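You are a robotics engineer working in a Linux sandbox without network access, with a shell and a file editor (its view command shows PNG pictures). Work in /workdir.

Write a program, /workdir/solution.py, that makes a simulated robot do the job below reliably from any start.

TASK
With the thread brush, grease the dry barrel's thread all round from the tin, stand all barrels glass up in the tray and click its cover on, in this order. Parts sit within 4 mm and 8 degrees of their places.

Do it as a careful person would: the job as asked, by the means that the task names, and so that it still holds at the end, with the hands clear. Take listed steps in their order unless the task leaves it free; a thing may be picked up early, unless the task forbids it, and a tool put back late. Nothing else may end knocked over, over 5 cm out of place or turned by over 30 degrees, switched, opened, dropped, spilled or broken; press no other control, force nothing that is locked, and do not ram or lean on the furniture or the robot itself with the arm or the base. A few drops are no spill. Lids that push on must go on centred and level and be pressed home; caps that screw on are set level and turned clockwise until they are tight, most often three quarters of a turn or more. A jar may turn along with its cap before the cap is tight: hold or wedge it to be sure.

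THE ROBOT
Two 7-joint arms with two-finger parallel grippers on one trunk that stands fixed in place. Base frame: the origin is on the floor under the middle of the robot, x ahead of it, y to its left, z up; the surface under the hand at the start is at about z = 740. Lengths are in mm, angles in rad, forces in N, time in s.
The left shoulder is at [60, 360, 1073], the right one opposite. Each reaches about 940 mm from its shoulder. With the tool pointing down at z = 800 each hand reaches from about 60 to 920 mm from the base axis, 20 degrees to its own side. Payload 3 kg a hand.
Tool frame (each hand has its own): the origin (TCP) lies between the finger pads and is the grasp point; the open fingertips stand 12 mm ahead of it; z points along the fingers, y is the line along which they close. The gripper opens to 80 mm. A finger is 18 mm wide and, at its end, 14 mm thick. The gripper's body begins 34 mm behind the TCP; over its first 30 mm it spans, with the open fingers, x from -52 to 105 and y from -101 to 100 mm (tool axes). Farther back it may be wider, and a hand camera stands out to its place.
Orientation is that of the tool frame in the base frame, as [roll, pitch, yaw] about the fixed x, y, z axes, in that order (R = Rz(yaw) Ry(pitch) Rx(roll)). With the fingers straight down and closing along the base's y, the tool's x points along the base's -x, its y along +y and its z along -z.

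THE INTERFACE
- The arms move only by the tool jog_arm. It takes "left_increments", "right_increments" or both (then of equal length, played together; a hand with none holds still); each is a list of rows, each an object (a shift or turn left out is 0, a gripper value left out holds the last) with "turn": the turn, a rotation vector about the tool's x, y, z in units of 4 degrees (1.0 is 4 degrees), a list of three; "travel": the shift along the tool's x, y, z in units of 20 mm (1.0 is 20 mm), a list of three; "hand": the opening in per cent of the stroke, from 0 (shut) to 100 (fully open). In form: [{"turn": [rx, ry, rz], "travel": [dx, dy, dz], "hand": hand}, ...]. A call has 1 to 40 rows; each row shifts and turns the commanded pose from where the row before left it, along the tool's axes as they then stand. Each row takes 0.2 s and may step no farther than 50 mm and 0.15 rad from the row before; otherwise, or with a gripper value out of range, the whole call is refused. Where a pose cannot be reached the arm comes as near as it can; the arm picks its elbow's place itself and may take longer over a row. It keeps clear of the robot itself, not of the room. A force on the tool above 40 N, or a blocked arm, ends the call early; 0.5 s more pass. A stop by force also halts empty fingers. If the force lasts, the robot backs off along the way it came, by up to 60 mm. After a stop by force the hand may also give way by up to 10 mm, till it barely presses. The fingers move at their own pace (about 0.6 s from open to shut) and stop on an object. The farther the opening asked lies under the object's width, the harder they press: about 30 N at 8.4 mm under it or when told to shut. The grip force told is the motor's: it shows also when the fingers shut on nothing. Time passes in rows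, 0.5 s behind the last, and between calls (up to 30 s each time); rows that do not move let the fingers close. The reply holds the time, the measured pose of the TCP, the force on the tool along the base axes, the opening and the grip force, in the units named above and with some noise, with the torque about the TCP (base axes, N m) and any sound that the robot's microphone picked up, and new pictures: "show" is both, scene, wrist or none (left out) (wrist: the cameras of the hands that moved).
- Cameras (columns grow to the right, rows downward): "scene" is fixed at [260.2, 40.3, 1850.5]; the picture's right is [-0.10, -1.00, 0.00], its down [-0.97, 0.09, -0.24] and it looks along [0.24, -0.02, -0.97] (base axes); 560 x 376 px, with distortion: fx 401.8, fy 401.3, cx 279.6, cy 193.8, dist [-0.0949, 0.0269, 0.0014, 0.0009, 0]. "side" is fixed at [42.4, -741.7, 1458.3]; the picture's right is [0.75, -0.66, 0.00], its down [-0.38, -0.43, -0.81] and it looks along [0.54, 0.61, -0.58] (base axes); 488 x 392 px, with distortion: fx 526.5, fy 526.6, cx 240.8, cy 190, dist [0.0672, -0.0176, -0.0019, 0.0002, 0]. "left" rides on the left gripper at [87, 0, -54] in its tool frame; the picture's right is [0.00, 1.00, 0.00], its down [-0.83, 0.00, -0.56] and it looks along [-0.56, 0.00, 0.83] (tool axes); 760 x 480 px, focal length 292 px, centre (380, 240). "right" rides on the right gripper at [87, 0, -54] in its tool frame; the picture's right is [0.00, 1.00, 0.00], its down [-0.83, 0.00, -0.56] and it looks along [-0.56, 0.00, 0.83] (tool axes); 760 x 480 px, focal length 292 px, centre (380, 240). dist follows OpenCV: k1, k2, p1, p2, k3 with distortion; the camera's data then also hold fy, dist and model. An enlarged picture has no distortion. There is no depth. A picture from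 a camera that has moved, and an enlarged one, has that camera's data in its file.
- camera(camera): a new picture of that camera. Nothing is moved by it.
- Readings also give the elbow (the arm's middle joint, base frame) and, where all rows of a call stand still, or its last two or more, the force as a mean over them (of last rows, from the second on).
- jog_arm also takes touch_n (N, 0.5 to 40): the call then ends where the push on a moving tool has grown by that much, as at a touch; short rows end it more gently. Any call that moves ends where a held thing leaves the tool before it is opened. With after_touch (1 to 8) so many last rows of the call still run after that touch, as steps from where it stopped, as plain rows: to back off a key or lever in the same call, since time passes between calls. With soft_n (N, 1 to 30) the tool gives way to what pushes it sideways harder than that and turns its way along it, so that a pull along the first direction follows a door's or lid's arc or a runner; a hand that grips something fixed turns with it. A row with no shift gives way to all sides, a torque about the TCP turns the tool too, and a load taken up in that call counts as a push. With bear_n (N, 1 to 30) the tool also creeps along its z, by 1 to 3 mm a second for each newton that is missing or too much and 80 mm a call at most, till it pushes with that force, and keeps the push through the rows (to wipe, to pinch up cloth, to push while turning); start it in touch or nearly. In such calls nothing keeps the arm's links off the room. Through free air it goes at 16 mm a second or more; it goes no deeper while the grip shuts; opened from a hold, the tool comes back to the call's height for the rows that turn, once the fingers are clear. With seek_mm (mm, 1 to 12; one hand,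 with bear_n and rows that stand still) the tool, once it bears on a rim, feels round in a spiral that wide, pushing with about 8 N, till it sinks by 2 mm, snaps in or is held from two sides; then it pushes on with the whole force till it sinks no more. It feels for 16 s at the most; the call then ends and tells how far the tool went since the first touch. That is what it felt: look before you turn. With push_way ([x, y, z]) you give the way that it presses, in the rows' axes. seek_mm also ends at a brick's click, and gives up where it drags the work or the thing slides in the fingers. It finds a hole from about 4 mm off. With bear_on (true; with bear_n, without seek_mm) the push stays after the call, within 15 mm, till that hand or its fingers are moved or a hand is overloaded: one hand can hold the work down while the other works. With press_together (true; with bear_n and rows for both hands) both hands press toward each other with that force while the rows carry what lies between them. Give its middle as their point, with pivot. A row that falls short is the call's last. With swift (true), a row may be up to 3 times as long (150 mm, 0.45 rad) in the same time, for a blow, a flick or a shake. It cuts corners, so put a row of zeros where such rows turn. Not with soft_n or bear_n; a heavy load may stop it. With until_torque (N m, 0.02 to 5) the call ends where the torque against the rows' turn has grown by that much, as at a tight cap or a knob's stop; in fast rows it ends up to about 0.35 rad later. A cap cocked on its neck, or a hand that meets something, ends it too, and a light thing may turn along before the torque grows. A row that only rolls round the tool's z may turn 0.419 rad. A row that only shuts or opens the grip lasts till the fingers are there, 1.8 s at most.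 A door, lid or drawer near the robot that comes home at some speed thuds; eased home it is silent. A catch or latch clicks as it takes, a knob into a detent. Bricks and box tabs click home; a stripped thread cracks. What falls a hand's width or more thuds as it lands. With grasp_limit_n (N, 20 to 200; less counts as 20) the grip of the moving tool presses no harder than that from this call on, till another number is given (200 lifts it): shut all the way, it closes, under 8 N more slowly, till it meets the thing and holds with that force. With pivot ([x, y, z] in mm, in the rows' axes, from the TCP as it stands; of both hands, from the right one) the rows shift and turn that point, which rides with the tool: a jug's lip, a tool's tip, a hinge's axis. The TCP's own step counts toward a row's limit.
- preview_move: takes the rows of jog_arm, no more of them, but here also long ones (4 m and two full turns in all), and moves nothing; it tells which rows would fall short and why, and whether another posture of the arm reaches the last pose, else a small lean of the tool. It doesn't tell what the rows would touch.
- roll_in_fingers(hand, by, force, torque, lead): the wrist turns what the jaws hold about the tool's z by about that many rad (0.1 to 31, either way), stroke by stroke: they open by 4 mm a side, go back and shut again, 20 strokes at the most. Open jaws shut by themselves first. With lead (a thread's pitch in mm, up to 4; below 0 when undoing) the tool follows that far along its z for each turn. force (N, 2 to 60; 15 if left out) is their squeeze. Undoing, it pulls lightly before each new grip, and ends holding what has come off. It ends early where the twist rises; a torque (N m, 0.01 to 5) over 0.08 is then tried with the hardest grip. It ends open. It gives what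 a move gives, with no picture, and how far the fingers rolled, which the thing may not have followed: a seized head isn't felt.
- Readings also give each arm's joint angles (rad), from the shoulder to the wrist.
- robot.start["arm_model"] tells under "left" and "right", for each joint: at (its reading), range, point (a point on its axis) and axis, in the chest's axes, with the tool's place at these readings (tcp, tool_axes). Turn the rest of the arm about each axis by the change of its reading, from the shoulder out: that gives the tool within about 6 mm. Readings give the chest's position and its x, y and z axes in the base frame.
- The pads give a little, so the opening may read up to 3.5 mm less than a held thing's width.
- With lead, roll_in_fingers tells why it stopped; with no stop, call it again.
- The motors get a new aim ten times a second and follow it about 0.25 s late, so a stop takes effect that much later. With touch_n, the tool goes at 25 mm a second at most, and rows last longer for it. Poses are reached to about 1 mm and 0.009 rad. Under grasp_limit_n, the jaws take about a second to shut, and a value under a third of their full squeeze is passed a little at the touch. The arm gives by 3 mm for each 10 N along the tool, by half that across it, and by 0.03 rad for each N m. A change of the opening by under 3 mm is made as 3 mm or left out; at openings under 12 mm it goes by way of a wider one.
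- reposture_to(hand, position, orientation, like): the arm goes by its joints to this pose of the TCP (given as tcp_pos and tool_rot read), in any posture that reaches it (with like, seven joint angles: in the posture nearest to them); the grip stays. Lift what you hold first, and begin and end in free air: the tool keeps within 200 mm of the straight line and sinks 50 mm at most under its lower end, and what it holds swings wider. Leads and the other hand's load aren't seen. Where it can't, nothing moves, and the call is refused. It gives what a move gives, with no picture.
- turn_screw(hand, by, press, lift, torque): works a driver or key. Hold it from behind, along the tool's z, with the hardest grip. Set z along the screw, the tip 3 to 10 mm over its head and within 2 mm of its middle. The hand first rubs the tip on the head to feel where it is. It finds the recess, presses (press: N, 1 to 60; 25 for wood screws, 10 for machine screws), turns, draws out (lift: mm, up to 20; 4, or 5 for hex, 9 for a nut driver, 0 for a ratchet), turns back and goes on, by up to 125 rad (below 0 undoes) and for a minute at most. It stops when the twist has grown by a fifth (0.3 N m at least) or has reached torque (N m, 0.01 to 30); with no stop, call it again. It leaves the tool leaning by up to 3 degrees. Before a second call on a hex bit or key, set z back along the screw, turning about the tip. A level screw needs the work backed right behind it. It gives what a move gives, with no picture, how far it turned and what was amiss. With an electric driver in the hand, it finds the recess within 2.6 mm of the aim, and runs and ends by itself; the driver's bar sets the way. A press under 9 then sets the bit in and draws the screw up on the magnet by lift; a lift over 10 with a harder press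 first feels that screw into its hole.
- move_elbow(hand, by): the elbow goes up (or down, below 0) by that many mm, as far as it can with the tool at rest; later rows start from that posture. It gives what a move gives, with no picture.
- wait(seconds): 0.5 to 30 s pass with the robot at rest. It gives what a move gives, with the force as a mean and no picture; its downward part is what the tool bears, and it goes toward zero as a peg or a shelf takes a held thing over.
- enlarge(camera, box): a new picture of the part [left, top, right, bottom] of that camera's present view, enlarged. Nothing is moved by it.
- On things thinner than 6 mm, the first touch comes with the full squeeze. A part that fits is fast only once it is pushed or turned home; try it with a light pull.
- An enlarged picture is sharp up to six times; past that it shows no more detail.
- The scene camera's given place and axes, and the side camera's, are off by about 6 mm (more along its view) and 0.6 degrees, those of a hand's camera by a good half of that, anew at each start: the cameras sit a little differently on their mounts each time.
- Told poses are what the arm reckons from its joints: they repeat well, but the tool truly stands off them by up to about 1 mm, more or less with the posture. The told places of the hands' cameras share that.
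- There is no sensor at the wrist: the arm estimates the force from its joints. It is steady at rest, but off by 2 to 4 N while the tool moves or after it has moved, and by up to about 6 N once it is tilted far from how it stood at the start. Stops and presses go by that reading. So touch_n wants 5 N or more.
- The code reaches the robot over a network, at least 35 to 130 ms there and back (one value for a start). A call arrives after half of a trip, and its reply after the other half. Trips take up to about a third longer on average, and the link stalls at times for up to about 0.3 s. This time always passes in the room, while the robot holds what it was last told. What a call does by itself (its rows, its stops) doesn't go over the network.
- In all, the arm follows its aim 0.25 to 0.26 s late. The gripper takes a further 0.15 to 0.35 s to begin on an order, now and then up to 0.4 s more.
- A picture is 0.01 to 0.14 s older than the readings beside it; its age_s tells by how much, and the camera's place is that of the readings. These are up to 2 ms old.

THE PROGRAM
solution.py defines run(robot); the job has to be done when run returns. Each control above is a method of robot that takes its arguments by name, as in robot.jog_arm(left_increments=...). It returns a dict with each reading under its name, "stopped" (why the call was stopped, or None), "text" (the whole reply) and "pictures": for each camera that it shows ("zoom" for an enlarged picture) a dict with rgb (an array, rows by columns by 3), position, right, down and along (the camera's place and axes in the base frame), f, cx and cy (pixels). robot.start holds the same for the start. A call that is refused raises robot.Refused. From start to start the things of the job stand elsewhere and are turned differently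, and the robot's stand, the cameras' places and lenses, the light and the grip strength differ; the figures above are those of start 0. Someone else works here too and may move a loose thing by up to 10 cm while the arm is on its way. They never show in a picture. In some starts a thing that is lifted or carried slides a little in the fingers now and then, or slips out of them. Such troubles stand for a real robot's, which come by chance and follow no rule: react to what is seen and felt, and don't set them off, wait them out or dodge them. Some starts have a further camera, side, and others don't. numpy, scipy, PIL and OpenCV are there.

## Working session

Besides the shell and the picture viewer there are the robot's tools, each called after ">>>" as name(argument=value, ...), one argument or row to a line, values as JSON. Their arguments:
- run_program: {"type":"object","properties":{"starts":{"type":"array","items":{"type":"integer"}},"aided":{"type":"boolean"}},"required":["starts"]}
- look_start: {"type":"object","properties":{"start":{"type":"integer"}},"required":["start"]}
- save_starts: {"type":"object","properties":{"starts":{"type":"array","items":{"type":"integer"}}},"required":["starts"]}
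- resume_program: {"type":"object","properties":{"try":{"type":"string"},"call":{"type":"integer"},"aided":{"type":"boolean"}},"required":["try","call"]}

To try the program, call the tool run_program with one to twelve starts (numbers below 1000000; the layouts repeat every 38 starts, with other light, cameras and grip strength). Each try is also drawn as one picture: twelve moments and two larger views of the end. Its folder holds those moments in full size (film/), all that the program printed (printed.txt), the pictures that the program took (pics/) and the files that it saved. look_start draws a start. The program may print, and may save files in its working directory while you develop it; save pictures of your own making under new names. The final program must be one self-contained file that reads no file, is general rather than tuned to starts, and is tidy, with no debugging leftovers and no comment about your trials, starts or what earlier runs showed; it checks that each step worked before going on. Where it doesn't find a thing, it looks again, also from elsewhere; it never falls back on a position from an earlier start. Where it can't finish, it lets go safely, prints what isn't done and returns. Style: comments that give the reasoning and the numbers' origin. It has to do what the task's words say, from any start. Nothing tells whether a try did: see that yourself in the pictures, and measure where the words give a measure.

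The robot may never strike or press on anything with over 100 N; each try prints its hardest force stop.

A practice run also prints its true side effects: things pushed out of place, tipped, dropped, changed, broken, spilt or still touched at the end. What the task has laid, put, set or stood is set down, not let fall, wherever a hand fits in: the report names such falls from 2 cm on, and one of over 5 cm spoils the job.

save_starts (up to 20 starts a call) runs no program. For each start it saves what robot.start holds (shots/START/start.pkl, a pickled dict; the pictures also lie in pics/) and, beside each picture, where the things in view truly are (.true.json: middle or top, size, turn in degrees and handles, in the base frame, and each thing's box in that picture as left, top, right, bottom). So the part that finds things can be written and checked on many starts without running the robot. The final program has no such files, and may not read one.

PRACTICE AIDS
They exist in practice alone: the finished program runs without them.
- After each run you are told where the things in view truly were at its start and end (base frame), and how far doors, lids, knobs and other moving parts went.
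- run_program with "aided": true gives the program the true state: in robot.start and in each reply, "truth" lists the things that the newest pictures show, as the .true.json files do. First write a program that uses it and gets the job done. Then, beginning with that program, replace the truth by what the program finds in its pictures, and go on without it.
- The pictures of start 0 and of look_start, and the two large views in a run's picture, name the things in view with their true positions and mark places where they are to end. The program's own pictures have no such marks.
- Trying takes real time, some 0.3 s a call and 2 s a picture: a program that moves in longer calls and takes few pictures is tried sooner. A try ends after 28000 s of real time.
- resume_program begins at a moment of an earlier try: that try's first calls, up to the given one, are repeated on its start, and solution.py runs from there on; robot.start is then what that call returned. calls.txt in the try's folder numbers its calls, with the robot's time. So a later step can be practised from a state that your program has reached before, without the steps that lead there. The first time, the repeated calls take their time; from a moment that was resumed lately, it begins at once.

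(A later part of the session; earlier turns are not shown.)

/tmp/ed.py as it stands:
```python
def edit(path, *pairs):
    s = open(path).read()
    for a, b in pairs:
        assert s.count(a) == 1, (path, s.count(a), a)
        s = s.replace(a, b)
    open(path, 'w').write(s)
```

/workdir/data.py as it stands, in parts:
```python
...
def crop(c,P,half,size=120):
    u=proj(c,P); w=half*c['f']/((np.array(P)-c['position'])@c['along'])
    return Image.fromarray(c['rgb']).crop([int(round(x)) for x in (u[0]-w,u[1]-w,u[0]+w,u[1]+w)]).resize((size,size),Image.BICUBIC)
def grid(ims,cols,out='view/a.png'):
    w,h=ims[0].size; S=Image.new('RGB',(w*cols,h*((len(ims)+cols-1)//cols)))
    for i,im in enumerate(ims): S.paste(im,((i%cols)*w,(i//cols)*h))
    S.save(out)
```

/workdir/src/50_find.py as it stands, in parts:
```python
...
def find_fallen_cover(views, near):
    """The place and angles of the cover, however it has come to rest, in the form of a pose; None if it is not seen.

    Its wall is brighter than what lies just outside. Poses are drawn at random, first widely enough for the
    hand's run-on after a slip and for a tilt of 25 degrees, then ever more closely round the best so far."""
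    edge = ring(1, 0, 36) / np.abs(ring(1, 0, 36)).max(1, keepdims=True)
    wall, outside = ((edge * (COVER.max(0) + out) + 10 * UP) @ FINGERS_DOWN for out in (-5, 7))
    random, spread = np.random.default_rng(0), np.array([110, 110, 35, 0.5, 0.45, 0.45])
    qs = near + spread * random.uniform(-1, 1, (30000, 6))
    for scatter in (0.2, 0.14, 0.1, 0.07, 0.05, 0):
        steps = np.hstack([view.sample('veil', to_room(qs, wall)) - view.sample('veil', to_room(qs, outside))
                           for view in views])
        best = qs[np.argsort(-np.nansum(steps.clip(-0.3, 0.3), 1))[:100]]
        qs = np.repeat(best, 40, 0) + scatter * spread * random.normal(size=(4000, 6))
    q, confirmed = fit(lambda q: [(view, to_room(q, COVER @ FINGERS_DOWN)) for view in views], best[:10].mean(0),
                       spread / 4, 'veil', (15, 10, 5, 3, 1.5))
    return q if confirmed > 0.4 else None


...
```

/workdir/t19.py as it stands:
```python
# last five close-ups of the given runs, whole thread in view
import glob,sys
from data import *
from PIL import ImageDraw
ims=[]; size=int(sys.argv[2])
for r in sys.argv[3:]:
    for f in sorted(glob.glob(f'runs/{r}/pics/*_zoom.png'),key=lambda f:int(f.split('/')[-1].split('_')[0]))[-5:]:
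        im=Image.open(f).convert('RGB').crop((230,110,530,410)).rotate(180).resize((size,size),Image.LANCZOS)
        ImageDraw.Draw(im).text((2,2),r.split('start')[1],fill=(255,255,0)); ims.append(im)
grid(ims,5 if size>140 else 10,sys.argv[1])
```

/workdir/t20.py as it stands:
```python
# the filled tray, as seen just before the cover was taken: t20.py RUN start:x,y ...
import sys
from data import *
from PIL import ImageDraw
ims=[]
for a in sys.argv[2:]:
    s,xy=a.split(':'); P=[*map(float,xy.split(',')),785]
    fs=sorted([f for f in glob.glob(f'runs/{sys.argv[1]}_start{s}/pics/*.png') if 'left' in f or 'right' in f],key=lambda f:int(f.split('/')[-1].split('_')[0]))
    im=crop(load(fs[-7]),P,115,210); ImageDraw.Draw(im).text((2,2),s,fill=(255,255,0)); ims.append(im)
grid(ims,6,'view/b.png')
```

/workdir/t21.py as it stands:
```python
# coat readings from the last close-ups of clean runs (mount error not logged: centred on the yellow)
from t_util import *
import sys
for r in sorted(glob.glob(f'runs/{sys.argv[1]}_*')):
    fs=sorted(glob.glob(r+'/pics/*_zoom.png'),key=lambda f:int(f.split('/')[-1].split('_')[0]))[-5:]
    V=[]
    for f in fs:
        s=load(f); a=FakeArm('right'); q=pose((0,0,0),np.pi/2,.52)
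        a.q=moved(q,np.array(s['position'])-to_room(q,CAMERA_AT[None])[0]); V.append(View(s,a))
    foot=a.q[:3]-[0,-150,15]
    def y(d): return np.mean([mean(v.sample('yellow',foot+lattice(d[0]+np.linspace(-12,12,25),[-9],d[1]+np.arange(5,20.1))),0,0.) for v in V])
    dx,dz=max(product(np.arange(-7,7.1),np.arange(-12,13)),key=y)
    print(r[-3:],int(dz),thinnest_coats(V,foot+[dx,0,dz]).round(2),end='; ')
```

View /workdir/view/a.png

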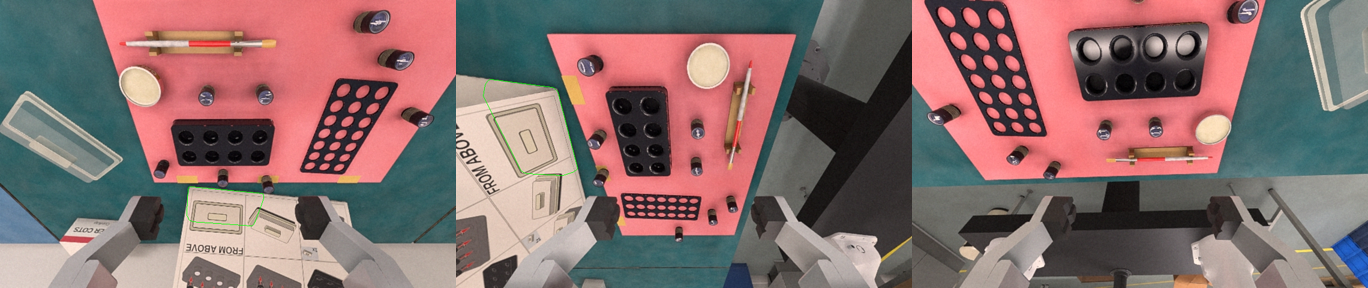

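View /workdir/view/b.png

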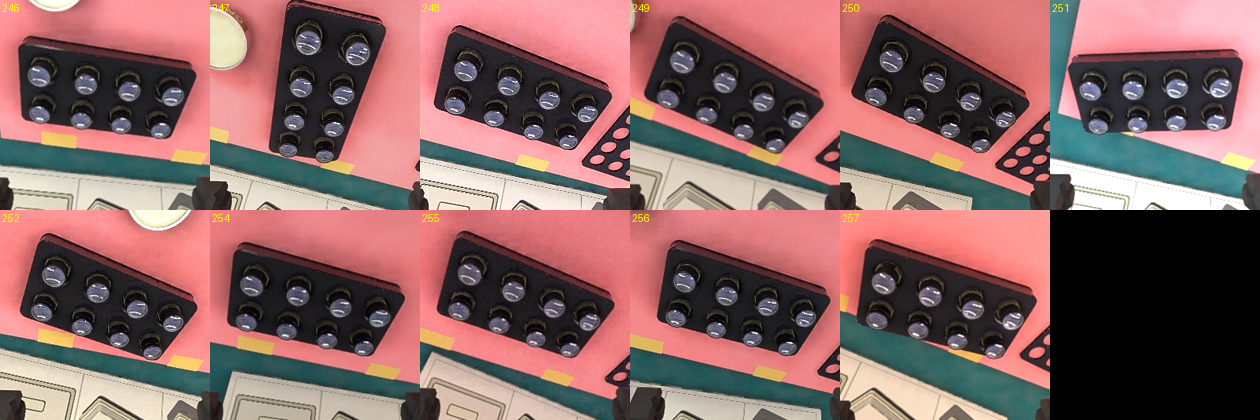

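```bash
cd /workdir && python3 - <<'EOF'
import sys; sys.path.insert(0,'/tmp')
from ed import edit
edit('src/50_find.py',("    return q if confirmed > 0.4 else None\n","    return q if confirmed > 0.6 else None  # a corner of the leaflet can supply half of such an outline\n"))
EOF
./mk.sh && awk 'length>120' solution.py | wc -l && python3 -m pyflakes solution.py 2>&1 | head; cp -r src /tmp/src_097; diff -r /tmp/src_087 src -x 'dev_*' | grep '^[<>]' | cut -c1-130 | head -130
```

```text
0
python3.13: No module named pyflakes
> def pose_of(place, tool_axes):
>     return np.r_[place, Rotation.from_matrix(tool_axes @ FINGERS_DOWN).as_euler('ZYX') * [1, -1, 1]]
> 
> 
<         turn = Rotation.from_euler('xyz', self.reading('tool_rot')).as_matrix() @ FINGERS_DOWN
<         q = np.r_[self.reading('tcp_pos'), Rotation.from_matrix(turn).as_euler('ZYX') * [1, -1, 1]]
>         q = pose_of(self.reading('tcp_pos'), Rotation.from_euler('xyz', self.reading('tool_rot')).as_matrix())
>             'veil': (g - 0.5 * np.abs(r - g)) / 100,  # 0.85 on mat and bench; the cover adds 0.3 or more anywhere
> def find_fallen_cover(views, near):
>     """The place and angles of the cover, however it has come to rest, in the form of a pose; None if it is not seen.
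> 
>     Its wall is brighter than what lies just outside. Poses are drawn at random, first widely enough for the
>     hand's run-on after a slip and for a tilt of 25 degrees, then ever more closely round the best so far."""
>     edge = ring(1, 0, 36) / np.abs(ring(1, 0, 36)).max(1, keepdims=True)
>     wall, outside = ((edge * (COVER.max(0) + out) + 10 * UP) @ FINGERS_DOWN for out in (-5, 7))
>     random, spread = np.random.default_rng(0), np.array([110, 110, 35, 0.5, 0.45, 0.45])
>     qs = near + spread * random.uniform(-1, 1, (30000, 6))
>     for scatter in (0.2, 0.14, 0.1, 0.07, 0.05, 0):
>         steps = np.hstack([view.sample('veil', to_room(qs, wall)) - view.sample('veil', to_room(qs, outside))
>                            for view in views])
>         best = qs[np.argsort(-np.nansum(steps.clip(-0.3, 0.3), 1))[:100]]
>         qs = np.repeat(best, 40, 0) + scatter * spread * random.normal(size=(4000, 6))
>     q, confirmed = fit(lambda q: [(view, to_room(q, COVER @ FINGERS_DOWN)) for view in views], best[:10].mean(0),
>                        spread / 4, 'veil', (15, 10, 5, 3, 1.5))
>     return q if confirmed > 0.6 else None  # a corner of the leaflet can supply half of such an outline
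> 
> 
< SLIM = 17  # the opening round the brush
> SLIM, WIDER = 17, 50  # the openings round the brush and round the ridge of a tilted cover
> HALF_TURNS = np.pi * np.arange(-2, 3)
<     def viewpoints(self, arm, thing):
>     def viewpoints(self, arm, place):
<         qs = np.vstack([pose_for(thing.place, [-back, 0, 190], arm.yaws(thing.place), 0) for back in (50, 100, 150)])
<         cost = self.cost(arm, qs, 80) + apart(qs, thing.place) / 100
<         off = qs[:, 3] - arm.bearing(thing.place)
>         qs = np.vstack([pose_for(place, [-back, 0, 190], arm.yaws(place), 0) for back in (50, 100, 150)])
>         cost = self.cost(arm, qs, 80) + apart(qs, place) / 100
>         off = qs[:, 3] - arm.bearing(place)
<     def cover_plans(self, arm):
<         """Plans to take the cover across its ridge, as near the middle as reach allows, and set it on the tray."""
<         half_turns, home = np.pi * np.arange(-2, 3), self.tray.place + COVER_HOME * UP
>     def cover_grips(self, arm):
>         """Poses that take the cover across its ridge, as (cost, pose); upright and in the middle is best."""
<             takes = pose_for(self.cover.at([off, 0, 0])[0], PAD, self.cover.yaw + half_turns, lean)
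<             takes = at_height(takes, self.cover.place[2] + COVER[:, 2].max() + 2 + tip_depth(lean))
<             for cost, take in zip(self.cost(arm, takes, WIDE, [self.cover]), takes):
>             qs = pose_for(self.cover.at([off, 0, 0])[0], PAD, self.cover.yaw + HALF_TURNS, lean)
>             qs = at_height(qs, self.cover.place[2] + COVER[:, 2].max() + 2 + tip_depth(lean))
>             for cost, q in zip(self.cost(arm, qs, WIDE, [self.cover]), qs):
<                     puts = pose_for(home, to_tool(take, self.cover.place), self.tray.yaw + half_turns, lean)
<                     there = self.cost(arm, puts, WIDE, self.things())
<                     if there.min() < NO_WAY:
<                         cost += there.min() + abs(off) / 10 + abs(lean)
<                         yield Plan(cost, arm, take, puts[there.argmin()], None)
>                     yield cost + abs(off) / 10 + abs(lean), q
> 
>     def cover_plans(self, arm):
>         """Plans to take the cover and set it on the tray."""
>         home = self.tray.place + COVER_HOME * UP
>         for cost, take in self.cover_grips(arm):
>             puts = pose_for(home, to_tool(take, self.cover.place), self.tray.yaw + HALF_TURNS, take[4])
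>             there = self.cost(arm, puts, WIDE, self.things())
>             if there.min() < NO_WAY:
>                 yield Plan(cost + there.min(), arm, take, puts[there.argmin()], None)
> 
>     def cover_returns(self, arm, fallen):
>         """Plans to take the cover as it has fallen and lay it, either way round, where it lay before."""
>         levels = pose(self.cover.place, self.cover.yaw + HALF_TURNS[:2])
>         for (cost, put), level in product(self.cover_grips(arm), levels):
>             take = pose_of(to_room(fallen, to_tool(level, put[:3]))[0], axes(fallen) @ axes(level).T @ axes(put))
>             takes = take + np.outer(HALF_TURNS[::2], [0, 0, 0, 1, 0, 0])
>             there = self.cost(arm, takes, WIDER, [self.cover]) + 0.1 * np.abs(takes[:, 3] - put[3])
>             if there.min() < NO_WAY:
>                 yield Plan(cost + there.min(), arm, takes[there.argmin()], put, None)
>             self.return_cover(arm)
<     def look_round(self, arm, thing):
>     def look_round(self, arm, place):
<         for q in self.scene.viewpoints(arm, thing):
>         for q in self.scene.viewpoints(arm, place):
<         views = self.look_round(arm, scene.tray)
>         views = self.look_round(arm, scene.tray.place)
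<         if not scene.cover.refine(self.look_round(arm, scene.cover)):
>         if not scene.cover.refine(self.look_round(arm, scene.cover.place)):
> 
>     def retake_cover(self, arm):
>         """Find the cover near where it has slipped out, and lift it high enough for one end to hang down."""
>         cover, arm.load = self.scene.cover, None
>         near = pose((*arm.q[:2], MAT + 15), arm.q[3])  # halfway between the bench and the barrels' tops
>         fallen = find_fallen_cover(self.look_round(arm, near[:3]), near)
>         if fallen is None:
>             raise Trouble('the cover is not near where it slipped')
>         _, _, take, put, _ = self.first_feasible(self.scene.cover_returns(arm, fallen))
>         try:
>             self.travel(arm, at_height(take, HIGH_HOVER + 30), opening=WIDER)
>             self.take(arm, cover, take, COVER_HELD, HIGH_HOVER + 30)
>         finally:
>             arm.load = Load(cover, to_tool(put, cover.points()), put, COVER_HELD)
> 
>     def return_cover(self, arm):
>         """Put the cover back even if it has slipped out: leaning on tin or barrels, it would mislead the survey."""
>         for _ in range(4):
>             if arm.load and arm.load.thing is self.scene.cover and not self.cover_is_on:
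>                 with suppress(Trouble):
>                     if not self.holds(arm):
>                         self.retake_cover(arm)
>                     self.put_back(arm)
```

>>> run_program(
  starts=[258,259,260,261,262,263,264,265,266,267,268,269],
)

```text
start 258: the program ran to its end; ended at 758 s after 384 calls; force stops 0; side effects: none; picture: runs/097_start258/film.png
truly, at the start (base frame, mm): thread brush middle [620.0, -145.0, 774.0], turned 90.0 degrees; dry barrel middle [673.0, 182.0, 770.0], turned 91.0 degrees; small blister tray middle [789.0, -88.0, 763.0], turned 180.0 degrees; finished barrel middle [663.0, 12.0, 770.0], turned -170.0 degrees; finished barrel middle [662.0, -36.0, 770.0], turned -165.0 degrees; finished barrel middle [627.0, 173.0, 770.0], turned -171.0 degrees; finished barrel middle [610.0, 34.0, 770.0], turned 119.0 degrees; finished barrel middle [845.0, -243.0, 770.0], turned -9.0 degrees; finished barrel middle [733.0, 199.0, 770.0], turned -62.0 degrees; finished barrel middle [882.0, 215.0, 770.0], turned 157.0 degrees; small clear cover middle [704.0, -413.0, 762.0], turned -23.0 degrees; grease tin middle [775.0, -232.0, 762.0], turned -114.0 degrees; lot hole plate middle [775.0, 115.0, 754.0], turned -94.0 degrees; tray leaflet middle [1033.0, -104.0, 873.0], turned -88.0 degrees
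truly, at the end (base frame, mm): thread brush middle [621.0, -145.0, 774.0], turned 90.0 degrees; finished barrel middle [723.0, -112.0, 774.0], turned 125.0 degrees; small blister tray middle [789.0, -89.0, 763.0], turned -180.0 degrees; finished barrel middle [811.0, -112.0, 774.0], turned 169.0 degrees; finished barrel middle [767.0, -67.0, 774.0], turned 85.0 degrees; finished barrel middle [813.0, -65.0, 774.0], turned 145.0 degrees; finished barrel middle [858.0, -111.0, 774.0], turned 27.0 degrees; finished barrel middle [767.0, -112.0, 774.0], turned 2.0 degrees; finished barrel middle [857.0, -68.0, 774.0], turned -57.0 degrees; dry barrel middle [723.0, -66.0, 774.0], turned -9.0 degrees; small clear cover middle [789.0, -89.0, 790.0], turned 0.0 degrees
Starting over from a fresh look: the left arm did not get there (stopped in row 4 (left hand): the held thing left the tool; the commanded pose is now the measured one)
The job is done.

start 259: the program ran to its end; ended at 586 s after 310 calls; force stops 0; side effects: none; picture: runs/097_start259/film.png
truly, at the start (base frame, mm): thread brush middle [520.0, -95.0, 774.0], turned 90.0 degrees; dry barrel middle [618.0, 54.0, 770.0], turned -56.0 degrees; small blister tray middle [711.0, -51.0, 763.0], turned -90.0 degrees; finished barrel middle [555.0, 40.0, 770.0], turned -74.0 degrees; finished barrel middle [724.0, 253.0, 770.0], turned -89.0 degrees; finished barrel middle [512.0, 228.0, 770.0], turned 11.0 degrees; finished barrel middle [794.0, -38.0, 770.0], turned 38.0 degrees; finished barrel middle [439.0, -18.0, 758.0], turned 128.0 degrees; finished barrel middle [644.0, 257.0, 770.0], turned -23.0 degrees; finished barrel middle [704.0, 80.0, 770.0], turned 103.0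 degrees; small clear cover middle [663.0, -404.0, 762.0], turned 33.0 degrees; grease tin middle [609.0, -141.0, 762.0], turned -88.0 degrees; lot hole plate middle [675.0, 165.0, 754.0], turned -94.0 degrees
truly, at the end (base frame, mm): thread brush middle [521.0, -92.0, 773.0], turned 90.0 degrees; finished barrel middle [733.0, -120.0, 774.0], turned -86.0 degrees; small blister tray middle [710.0, -52.0, 763.0], turned -90.0 degrees; finished barrel middle [688.0, -76.0, 774.0], turned -92.0 degrees; finished barrel middle [733.0, -74.0, 774.0], turned -11.0 degrees; finished barrel middle [688.0, -121.0, 774.0], turned -106.0 degrees; finished barrel middle [733.0, -28.0, 774.0], turned 142.0 degrees; finished barrel middle [689.0, 15.0, 774.0], turned -11.0 degrees; finished barrel middle [689.0, -30.0, 774.0], turned 124.0 degrees; dry barrel middle [733.0, 16.0, 774.0], turned -53.0 degrees; small clear cover middle [710.0, -52.0, 790.0], turned 90.0 degrees
The job is done.

start 260: the program ran to its end; ended at 642 s after 330 calls; force stops 0; side effects: none; picture: runs/097_start260/film.png
truly, at the start (base frame, mm): thread brush middle [470.0, -95.0, 774.0], turned 90.0 degrees; dry barrel middle [571.0, -97.0, 770.0], turned 168.0 degrees; small blister tray middle [671.0, -55.0, 763.0], turned -93.0 degrees; finished barrel middle [550.0, 172.0, 770.0], turned 45.0 degrees; finished barrel middle [390.0, -13.0, 758.0], turned 134.0 degrees; finished barrel middle [697.0, -188.0, 770.0], turned 91.0 degrees; finished barrel middle [518.0, 100.0, 770.0], turned 116.0 degrees; finished barrel middle [665.0, 294.0, 770.0], turned 158.0 degrees; finished barrel middle [481.0, 225.0, 770.0], turned -146.0 degrees; finished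 barrel middle [585.0, 8.0, 770.0], turned -53.0 degrees; small clear cover middle [617.0, -370.0, 762.0], turned -164.0 degrees; lot hole plate middle [636.0, 198.0, 754.0], turned -95.0 degrees; grease tin middle [534.0, -182.0, 762.0], turned -95.0 degrees; tray leaflet middle [896.0, 40.0, 873.0], turned -85.0 degrees
truly, at the end (base frame, mm): thread brush middle [469.0, -95.0, 774.0], turned 90.0 degrees; finished barrel middle [690.0, -124.0, 774.0], turned 56.0 degrees; small blister tray middle [671.0, -56.0, 763.0], turned -93.0 degrees; finished barrel middle [697.0, -34.0, 774.0], turned 115.0 degrees; finished barrel middle [645.0, -122.0, 774.0], turned 60.0 degrees; finished barrel middle [654.0, 12.0, 774.0], turned 65.0 degrees; finished barrel middle [647.0, -78.0, 774.0], turned 150.0 degrees; finished barrel middle [693.0, -80.0, 774.0], turned -176.0 degrees; finished barrel middle [650.0, -32.0, 774.0], turned -67.0 degrees; dry barrel middle [698.0, 11.0, 774.0], turned 176.0 degrees; small clear cover middle [671.0, -56.0, 790.0], turned -93.0 degrees; grease tin middle [534.0, -182.0, 762.0], turned -95.0 degrees
Starting over from a fresh look: a barrel is not where it was
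The job is done.

start 261: the program ran to its end; ended at 1001 s after 496 calls; force stops 0; side effects: none; picture: runs/097_start261/film.png
truly, at the start (base frame, mm): thread brush middle [470.0, -245.0, 774.0], turned 90.0 degrees; dry barrel middle [663.0, 116.0, 770.0], turned 1.0 degrees; small blister tray middle [674.0, -192.0, 763.0], turned 173.0 degrees; finished barrel middle [452.0, -68.0, 770.0], turned -19.0 degrees; finished barrel middle [521.0, -195.0, 770.0], turned -49.0 degrees; finished barrel middle [387.0, -171.0, 758.0], turned -55.0 degrees; finished barrel middle [683.0, -83.0, 770.0], turned 55.0 degrees; finished barrel middle [726.0, 98.0, 770.0], turned -101.0 degrees; finished barrel middle [479.0, 86.0, 770.0], turned 121.0 degrees; finished barrel middle [520.0, -70.0, 770.0], turned -125.0 degrees; small clear cover middle [767.0, -554.0, 762.0], turned -134.0 degrees; lot hole plate middle [625.0, 15.0, 754.0], turned -94.0 degrees; grease tin middle [616.0, -307.0, 762.0], turned -82.0 degrees; tray leaflet middle [912.0, -74.0, 873.0], turned -87.0 degrees
truly, at the end (base frame, mm): thread brush middle [470.0, -244.0, 774.0], turned 90.0 degrees; finished barrel middle [604.0, -208.0, 774.0], turned -96.0 degrees; small blister tray middle [675.0, -193.0, 763.0], turned 174.0 degrees; finished barrel middle [740.0, -222.0, 774.0], turned -37.0 degrees; finished barrel middle [695.0, -218.0, 774.0], turned -40.0 degrees; finished barrel middle [745.0, -178.0, 774.0], turned -47.0 degrees; finished barrel middle [651.0, -212.0, 774.0], turned 38.0 degrees; finished barrel middle [656.0, -169.0, 774.0], turned 47.0 degrees; finished barrel middle [700.0, -173.0, 774.0], turned -163.0 degrees; dry barrel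 middle [609.0, -163.0, 774.0], turned 45.0 degrees; small clear cover middle [675.0, -193.0, 790.0], turned 174.0 degrees; grease tin middle [616.0, -307.0, 762.0], turned -82.0 degrees
Starting over from a fresh look: the left arm did not get there (stopped in row 7 (left hand): the held thing left the tool; the commanded pose is now the measured one)
Starting over from a fresh look: the left arm did not get there (stopped in row 5 (left hand): the held thing left the tool; the commanded pose is now the measured one)
Starting over from a fresh look: the left arm did not get there (stopped in row 11 (left hand): the held thing left the tool; the commanded pose is now the measured one)
Starting over from a fresh look: the right arm did not get there (stopped in row 7 (right hand): the held thing left the tool; the commanded pose is now the measured one)
The job is done.

start 262: the program ran to its end; ended at 893 s after 443 calls; force stops 0; side effects: none; picture: runs/097_start262/film.png
truly, at the start (base frame, mm): thread brush middle [470.0, -45.0, 774.0], turned 90.0 degrees; dry barrel middle [423.0, -112.0, 770.0], turned -84.0 degrees; small blister tray middle [623.0, 32.0, 763.0], turned 95.0 degrees; finished barrel middle [462.0, 145.0, 770.0], turned -50.0 degrees; finished barrel middle [510.0, 112.0, 770.0], turned -109.0 degrees; finished barrel middle [723.0, 118.0, 770.0], turned -121.0 degrees; finished barrel middle [483.0, 239.0, 770.0], turned 151.0 degrees; finished barrel middle [534.0, 28.0, 770.0], turned 12.0 degrees; finished barrel middle [593.0, 334.0, 770.0], turned -68.0 degrees; finished barrel middle [673.0, -110.0, 770.0], turned -138.0 degrees; small clear cover middle [598.0, -336.0, 762.0], turned 43.0 degrees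; grease tin middle [554.0, -139.0, 762.0], turned -88.0 degrees; lot hole plate middle [625.0, 215.0, 754.0], turned -94.0 degrees; tray leaflet middle [940.0, -25.0, 873.0], turned -91.0 degrees
truly, at the end (base frame, mm): thread brush middle [470.0, -45.0, 774.0], turned 90.0 degrees; finished barrel middle [595.0, 98.0, 774.0], turned -113.0 degrees; small blister tray middle [624.0, 32.0, 763.0], turned 95.0 degrees; finished barrel middle [652.0, -33.0, 774.0], turned -81.0 degrees; finished barrel middle [604.0, 8.0, 774.0], turned -151.0 degrees; finished barrel middle [600.0, 54.0, 774.0], turned -107.0 degrees; finished barrel middle [645.0, 56.0, 774.0], turned 132.0 degrees; finished barrel middle [641.0, 102.0, 774.0], turned 48.0 degrees; finished barrel middle [608.0, -37.0, 774.0], turned -71.0 degrees; dry barrel middle [649.0, 11.0, 774.0], turned 5.0 degrees; small clear cover middle [624.0, 32.0, 790.0], turned 95.0 degrees; lot hole plate middle [625.0, 215.0, 754.0], turned -94.0 degrees
Starting over from a fresh look: the thread is not greased all round
Starting over from a fresh look: a barrel is not where it was
The job is done.

start 263: the program ran to its end; ended at 696 s after 357 calls; force stops 0; side effects: none; picture: runs/097_start263/film.png
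truly, at the start (base frame, mm): thread brush middle [520.0, -195.0, 774.0], turned 90.0 degrees; dry barrel middle [589.0, -275.0, 770.0], turned 173.0 degrees; small blister tray middle [771.0, -119.0, 763.0], turned -92.0 degrees; finished barrel middle [666.0, 163.0, 770.0], turned 139.0 degrees; finished barrel middle [631.0, -30.0, 770.0], turned 78.0 degrees; finished barrel middle [515.0, 57.0, 770.0], turned -106.0 degrees; finished barrel middle [835.0, 83.0, 752.0], turned 92.0 degrees; finished barrel middle [633.0, -175.0, 770.0], turned -177.0 degrees; finished barrel middle [746.0, 163.0, 770.0], turned -138.0 degrees; finished barrel middle [797.0, 177.0, 770.0], turned -14.0 degrees; small clear cover middle [741.0, -489.0, 762.0], turned 155.0 degrees; lot hole plate middle [675.0, 65.0, 754.0], turned -94.0 degrees; grease tin middle [674.0, -267.0, 762.0], turned -84.0 degrees
truly, at the end (base frame, mm): thread brush middle [521.0, -194.0, 774.0], turned 89.0 degrees; finished barrel middle [792.0, -184.0, 774.0], turned 134.0 degrees; small blister tray middle [771.0, -117.0, 763.0], turned -92.0 degrees; finished barrel middle [792.0, -140.0, 774.0], turned 72.0 degrees; finished barrel middle [794.0, -95.0, 774.0], turned -121.0 degrees; finished barrel middle [746.0, -184.0, 774.0], turned 64.0 degrees; finished barrel middle [750.0, -48.0, 774.0], turned 167.0 degrees; finished barrel middle [751.0, -93.0, 774.0], turned 138.0 degrees; finished barrel middle [749.0, -138.0, 774.0], turned -6.0 degrees; dry barrel middle [796.0, -49.0, 774.0], turned 142.0 degrees; small clear cover middle [771.0, -117.0, 790.0], turned -92.0 degrees; grease tin middle [674.0, -267.0, 762.0], turned -84.0 degrees
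The job is done.

start 264: the program ran to its end; ended at 603 s after 310 calls; force stops 0; side effects: none; picture: runs/097_start264/film.png
truly, at the start (base frame, mm): thread brush middle [420.0, -95.0, 774.0], turned 90.0 degrees; dry barrel middle [472.0, -45.0, 770.0], turned 160.0 degrees; small blister tray middle [566.0, -9.0, 763.0], turned -94.0 degrees; finished barrel middle [374.0, -132.0, 770.0], turned -6.0 degrees; finished barrel middle [457.0, 39.0, 770.0], turned -43.0 degrees; finished barrel middle [673.0, 60.0, 770.0], turned 27.0 degrees; finished barrel middle [681.0, 263.0, 770.0], turned 65.0 degrees; finished barrel middle [386.0, 58.0, 770.0], turned -17.0 degrees; finished barrel middle [432.0, 142.0, 770.0], turned 113.0 degrees; finished barrel middle [676.0, -134.0, 770.0], turned 14.0 degrees; small clear cover middle [586.0, -430.0, 762.0], turned 130.0 degrees; grease tin middle [483.0, -187.0, 762.0], turned -108.0 degrees; lot hole plate middle [575.0, 165.0, 754.0], turned -94.0 degrees; tray leaflet middle [848.0, 44.0, 873.0], turned -91.0 degrees
truly, at the end (base frame, mm): thread brush middle [421.0, -93.0, 774.0], turned 90.0 degrees; finished barrel middle [586.0, -78.0, 774.0], turned 91.0 degrees; small blister tray middle [567.0, -9.0, 763.0], turned -93.0 degrees; finished barrel middle [589.0, -32.0, 774.0], turned -45.0 degrees; finished barrel middle [546.0, 15.0, 774.0], turned -88.0 degrees; finished barrel middle [544.0, -31.0, 774.0], turned 30.0 degrees; finished barrel middle [541.0, -75.0, 774.0], turned 54.0 degrees; finished barrel middle [594.0, 58.0, 774.0], turned -30.0 degrees; finished barrel middle [547.0, 60.0, 774.0], turned 5.0 degrees; dry barrel middle [591.0, 14.0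, 774.0], turned 127.0 degrees; small clear cover middle [567.0, -9.0, 790.0], turned -93.0 degrees; grease tin middle [483.0, -187.0, 762.0], turned -108.0 degrees
The job is done.

start 265: the program ran to its end; ended at 715 s after 364 calls; force stops 0; side effects: none; picture: runs/097_start265/film.png
truly, at the start (base frame, mm): thread brush middle [420.0, -45.0, 774.0], turned 90.0 degrees; dry barrel middle [377.0, -109.0, 770.0], turned -41.0 degrees; small blister tray middle [590.0, 5.0, 763.0], turned -90.0 degrees; finished barrel middle [468.0, 83.0, 770.0], turned 92.0 degrees; finished barrel middle [388.0, 183.0, 770.0], turned 136.0 degrees; finished barrel middle [482.0, -12.0, 770.0], turned -125.0 degrees; finished barrel middle [473.0, 131.0, 770.0], turned 40.0 degrees; finished barrel middle [612.0, -142.0, 770.0], turned 52.0 degrees; finished barrel middle [613.0, 326.0, 770.0], turned -123.0 degrees; finished barrel middle [443.0, 306.0, 770.0], turned 11.0 degrees; small clear cover middle [673.0, -341.0, 762.0], turned 123.0 degrees; lot hole plate middle [575.0, 215.0, 754.0], turned -94.0 degrees; grease tin middle [496.0, -140.0, 762.0], turned -86.0 degrees; tray leaflet middle [887.0, 7.0, 873.0], turned -92.0 degrees; sealed finger cot pack middle [925.0, -380.0, 775.0], turned -97.0 degrees
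truly, at the end (base frame, mm): thread brush middle [420.0, -44.0, 774.0], turned 90.0 degrees; finished barrel middle [612.0, -62.0, 774.0], turned -21.0 degrees; small blister tray middle [589.0, 5.0, 763.0], turned -90.0 degrees; finished barrel middle [611.0, 73.0, 774.0], turned 83.0 degrees; finished barrel middle [612.0, 28.0, 774.0], turned 112.0 degrees; finished barrel middle [567.0, 27.0, 774.0], turned -94.0 degrees; finished barrel middle [567.0, -17.0, 774.0], turned -13.0 degrees; finished barrel middle [567.0, -63.0, 774.0], turned 46.0 degrees; finished barrel middle [567.0, 73.0, 774.0], turned -152.0 degrees; dry barrel middle [612.0, -18.0, 774.0], turned -95.0 degrees; small clear cover middle [589.0, 5.0, 790.0], turned -90.0 degrees; lot hole plate middle [575.0, 215.0, 754.0], turned -94.0 degrees; grease tin middle [496.0, -140.0, 762.0], turned -86.0 degrees
Starting over from a fresh look: the left arm did not get there (stopped in row 6 (left hand): the held thing left the tool; the commanded pose is now the measured one)
Starting over from a fresh look: a barrel is not where it was
The job is done.

start 266: the program ran to its end; ended at 1319 s after 637 calls; force stops 0; side effects: none; picture: runs/097_start266/film.png
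truly, at the start (base frame, mm): thread brush middle [420.0, -95.0, 774.0], turned 90.0 degrees; dry barrel middle [692.0, -39.0, 770.0], turned -128.0 degrees; small blister tray middle [590.0, -45.0, 763.0], turned -90.0 degrees; finished barrel middle [427.0, 77.0, 770.0], turned 19.0 degrees; finished barrel middle [493.0, 281.0, 770.0], turned -170.0 degrees; finished barrel middle [499.0, 26.0, 770.0], turned -10.0 degrees; finished barrel middle [677.0, 278.0, 770.0], turned -39.0 degrees; finished barrel middle [476.0, -104.0, 770.0], turned -99.0 degrees; finished barrel middle [708.0, 184.0, 770.0], turned -34.0 degrees; finished barrel middle [586.0, 253.0, 770.0], turned -30.0 degrees; small clear cover middle [575.0, -422.0, 762.0], turned 80.0 degrees; lot hole plate middle [575.0, 165.0, 754.0], turned -94.0 degrees; grease tin middle [518.0, -193.0, 762.0], turned -81.0 degrees; tray leaflet middle [860.0, 80.0, 873.0], turned -96.0 degrees
truly, at the end (base frame, mm): thread brush middle [420.0, -94.0, 774.0], turned 90.0 degrees; finished barrel middle [613.0, -112.0, 774.0], turned -152.0 degrees; small blister tray middle [591.0, -44.0, 763.0], turned -90.0 degrees; finished barrel middle [615.0, -21.0, 774.0], turned 0.0 degrees; finished barrel middle [614.0, -65.0, 774.0], turned 162.0 degrees; finished barrel middle [569.0, 23.0, 774.0], turned -15.0 degrees; finished barrel middle [569.0, -67.0, 774.0], turned -49.0 degrees; finished barrel middle [568.0, -112.0, 774.0], turned -32.0 degrees; finished barrel middle [567.0, -21.0, 774.0], turned -33.0 degrees; dry barrel middle [614.0, 23.0, 774.0], turned 129.0 degrees; small clear cover middle [591.0, -44.0, 790.0], turned 90.0 degrees; grease tin middle [518.0, -191.0, 762.0], turned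 -81.0 degrees
Starting over from a fresh look: the left arm did not get there (stopped in row 3 (left hand): the held thing left the tool; the commanded pose is now the measured one)
Starting over from a fresh look: the left arm did not get there (stopped in row 9 (left hand): the held thing left the tool; the commanded pose is now the measured one)
Starting over from a fresh look: the left arm did not get there (stopped in row 5 (left hand): the held thing left the tool; the commanded pose is now the measured one)
Starting over from a fresh look: the left arm did not get there (stopped in row 7 (left hand): the held thing left the tool; the commanded pose is now the measured one)
Starting over from a fresh look: the right arm did not get there (stopped in row 7 (right hand): the held thing left the tool; the commanded pose is now the measured one)
Starting over from a fresh look: the left arm did not get there (stopped in row 5 (left hand): the held thing left the tool; the commanded pose is now the measured one)
The job is done.

start 267: the program ran to its end; ended at 1018 s after 509 calls; force stops 0; side effects: none; picture: runs/097_start267/film.png
truly, at the start (base frame, mm): thread brush middle [570.0, -195.0, 774.0], turned 90.0 degrees; dry barrel middle [508.0, -169.0, 770.0], turned 128.0 degrees; small blister tray middle [793.0, -234.0, 763.0], turned -89.0 degrees; finished barrel middle [667.0, -81.0, 770.0], turned 109.0 degrees; finished barrel middle [577.0, -9.0, 770.0], turned -152.0 degrees; finished barrel middle [770.0, 167.0, 770.0], turned -98.0 degrees; finished barrel middle [787.0, -88.0, 770.0], turned -14.0 degrees; finished barrel middle [561.0, 48.0, 770.0], turned -52.0 degrees; finished barrel middle [816.0,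 125.0, 770.0], turned -46.0 degrees; finished barrel middle [736.0, -60.0, 770.0], turned -74.0 degrees; small clear cover middle [734.0, -534.0, 762.0], turned 94.0 degrees; lot hole plate middle [725.0, 65.0, 754.0], turned -94.0 degrees; grease tin middle [654.0, -207.0, 762.0], turned -96.0 degrees
truly, at the end (base frame, mm): thread brush middle [571.0, -193.0, 774.0], turned 90.0 degrees; finished barrel middle [818.0, -301.0, 774.0], turned 111.0 degrees; small blister tray middle [794.0, -234.0, 763.0], turned -89.0 degrees; finished barrel middle [817.0, -256.0, 774.0], turned -128.0 degrees; finished barrel middle [773.0, -256.0, 774.0], turned -156.0 degrees; finished barrel middle [772.0, -212.0, 774.0], turned -15.0 degrees; finished barrel middle [816.0, -165.0, 774.0], turned -61.0 degrees; finished barrel middle [773.0, -301.0, 774.0], turned -93.0 degrees; finished barrel middle [772.0, -166.0, 774.0], turned -68.0 degrees; dry barrel middle [817.0, -210.0, 774.0], turned -140.0 degrees; small clear cover middle [794.0, -234.0, 790.0], turned 91.0 degrees
Starting over from a fresh look: the left arm did not get there (stopped in row 11 (left hand): the held thing left the tool; the commanded pose is now the measured one)
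Starting over from a fresh look: the right arm did not get there (stopped in row 6 (right hand): the held thing left the tool; the commanded pose is now the measured one)
Starting over from a fresh look: a barrel is not where it was
The job is done.

start 268: the program ran to its end; ended at 865 s after 442 calls; force stops 0; side effects: none; picture: runs/097_start268/film.png
truly, at the start (base frame, mm): thread brush middle [520.0, -95.0, 774.0], turned 90.0 degrees; dry barrel middle [738.0, 274.0, 770.0], turned 45.0 degrees; small blister tray middle [680.0, -12.0, 763.0], turned 90.0 degrees; finished barrel middle [526.0, 41.0, 770.0], turned 21.0 degrees; finished barrel middle [599.0, 70.0, 770.0], turned 144.0 degrees; finished barrel middle [552.0, 234.0, 770.0], turned -85.0 degrees; finished barrel middle [658.0, 253.0, 770.0], turned 98.0 degrees; finished barrel middle [588.0, 20.0, 770.0], turned -8.0 degrees; finished barrel middle [777.0, 45.0, 770.0], turned 16.0 degrees; finished barrel middle [770.0, -182.0, 770.0], turned -95.0 degrees; small clear cover middle [589.0, -409.0, 762.0], turned 107.0 degrees; grease tin middle [640.0, -167.0, 762.0], turned -106.0 degrees; lot hole plate middle [675.0, 165.0, 754.0], turned -94.0 degrees
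truly, at the end (base frame, mm): thread brush middle [521.0, -95.0, 774.0], turned 90.0 degrees; finished barrel middle [658.0, 53.0, 774.0], turned -101.0 degrees; small blister tray middle [681.0, -12.0, 763.0], turned 90.0 degrees; finished barrel middle [704.0, -34.0, 774.0], turned 7.0 degrees; finished barrel middle [658.0, 10.0, 774.0], turned 135.0 degrees; finished barrel middle [703.0, 56.0, 774.0], turned -102.0 degrees; finished barrel middle [659.0, -35.0, 774.0], turned 99.0 degrees; finished barrel middle [704.0, -80.0, 774.0], turned 18.0 degrees; finished barrel middle [658.0, -80.0, 774.0], turned 11.0 degrees; dry barrel middle [704.0, 9.0, 774.0], turned -94.0 degrees; small clear cover middle [681.0, -12.0, 790.0], turned 90.0 degrees
Starting over from a fresh look: the left arm did not get there (stopped in row 11 (left hand): the held thing left the tool; the commanded pose is now the measured one)
Starting over from a fresh look: the right arm did not get there (stopped in row 8 (right hand): the held thing left the tool; the commanded pose is now the measured one)
The job is done.

start 269: the program ran to its end; ended at 561 s after 293 calls; force stops 0; side effects: none; picture: runs/097_start269/film.png
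truly, at the start (base frame, mm): thread brush middle [470.0, -195.0, 774.0], turned 90.0 degrees; dry barrel middle [483.0, 95.0, 770.0], turned -93.0 degrees; small blister tray middle [672.0, -175.0, 763.0], turned -84.0 degrees; finished barrel middle [554.0, -52.0, 770.0], turned -15.0 degrees; finished barrel middle [480.0, -52.0, 770.0], turned 106.0 degrees; finished barrel middle [519.0, -150.0, 770.0], turned 170.0 degrees; finished barrel middle [660.0, -20.0, 770.0], turned 137.0 degrees; finished barrel middle [428.0, -131.0, 770.0], turned -91.0 degrees; finished barrel middle [569.0, -105.0, 770.0], turned -1.0 degrees; finished barrel middle [702.0, 168.0, 770.0], turned -26.0 degrees; small clear cover middle [577.0, -460.0, 762.0], turned -161.0 degrees; lot hole plate middle [625.0, 65.0, 754.0], turned -94.0 degrees; grease tin middle [554.0, -241.0, 762.0], turned -104.0 degrees; tray leaflet middle [905.0, -14.0, 873.0], turned -87.0 degrees
truly, at the end (base frame, mm): thread brush middle [470.0, -193.0, 774.0], turned 90.0 degrees; finished barrel middle [702.0, -239.0, 774.0], turned -144.0 degrees; small blister tray middle [673.0, -174.0, 763.0], turned -84.0 degrees; finished barrel middle [643.0, -110.0, 774.0], turned -38.0 degrees; finished barrel middle [697.0, -195.0, 774.0], turned 107.0 degrees; finished barrel middle [648.0, -154.0, 774.0], turned 127.0 degrees; finished barrel middle [694.0, -149.0, 774.0], turned -37.0 degrees; finished barrel middle [653.0, -199.0, 774.0], turned -12.0 degrees; finished barrel middle [657.0, -245.0, 774.0], turned 65.0 degrees; dry barrel middle [688.0, -105.0, 774.0], turned -98.0 degrees; small clear cover middle [673.0, -174.0, 790.0], turned -84.0 degrees; grease tin middle [554.0, -241.0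, 762.0], turned -104.0 degrees
The job is done.
```

```bash
cd /workdir && python3 t21.py 097; python3 t19.py view/a.png 130 $(for s in $(seq 258 269); do echo 097_start$s; done); python3 t20.py 097 258:789,-89 259:710,-52 260:671,-56 261:675,-193 262:624,32 263:771,-117 264:567,-9 265:589,5 266:591,-44 267:794,-234 268:681,-12 269:673,-174
python3 - <<'EOF'
from PIL import Image, ImageDraw
import glob
from data import grid
ims=[]
for s in range(258,270):
    im=Image.open(f'runs/097_start{s}/film.png').convert('RGB').crop((960,400,1280,600)); ImageDraw.Draw(im).text((50,2),str(s),fill=(255,255,0)); ims.append(im)
grid(ims,4,'view/c.png')
EOF
for s in $(seq 258 269); do echo -n "$s:$(grep -c 'left the tool\|lost its hold' runs/097_start$s/printed.txt) "; done
```

```text
258 1 [0.93 0.91]; 259 3 [0.76 0.9 ]; 260 2 [0.94 0.89]; 261 7 [0.87 0.87]; 262 1 [0.83 0.8 ]; 263 0 [0.87 0.78]; 264 6 [0.85 0.85]; 265 1 [0.83 0.83]; 266 1 [0.9  0.88]; 267 -2 [0.88 0.87]; 268 3 [0.85 0.84]; 269 -1 [0.95 0.92]; 258:1 259:0 260:0 261:4 262:0 263:0 264:0 265:1 266:6 267:2 268:2 269:0 
```

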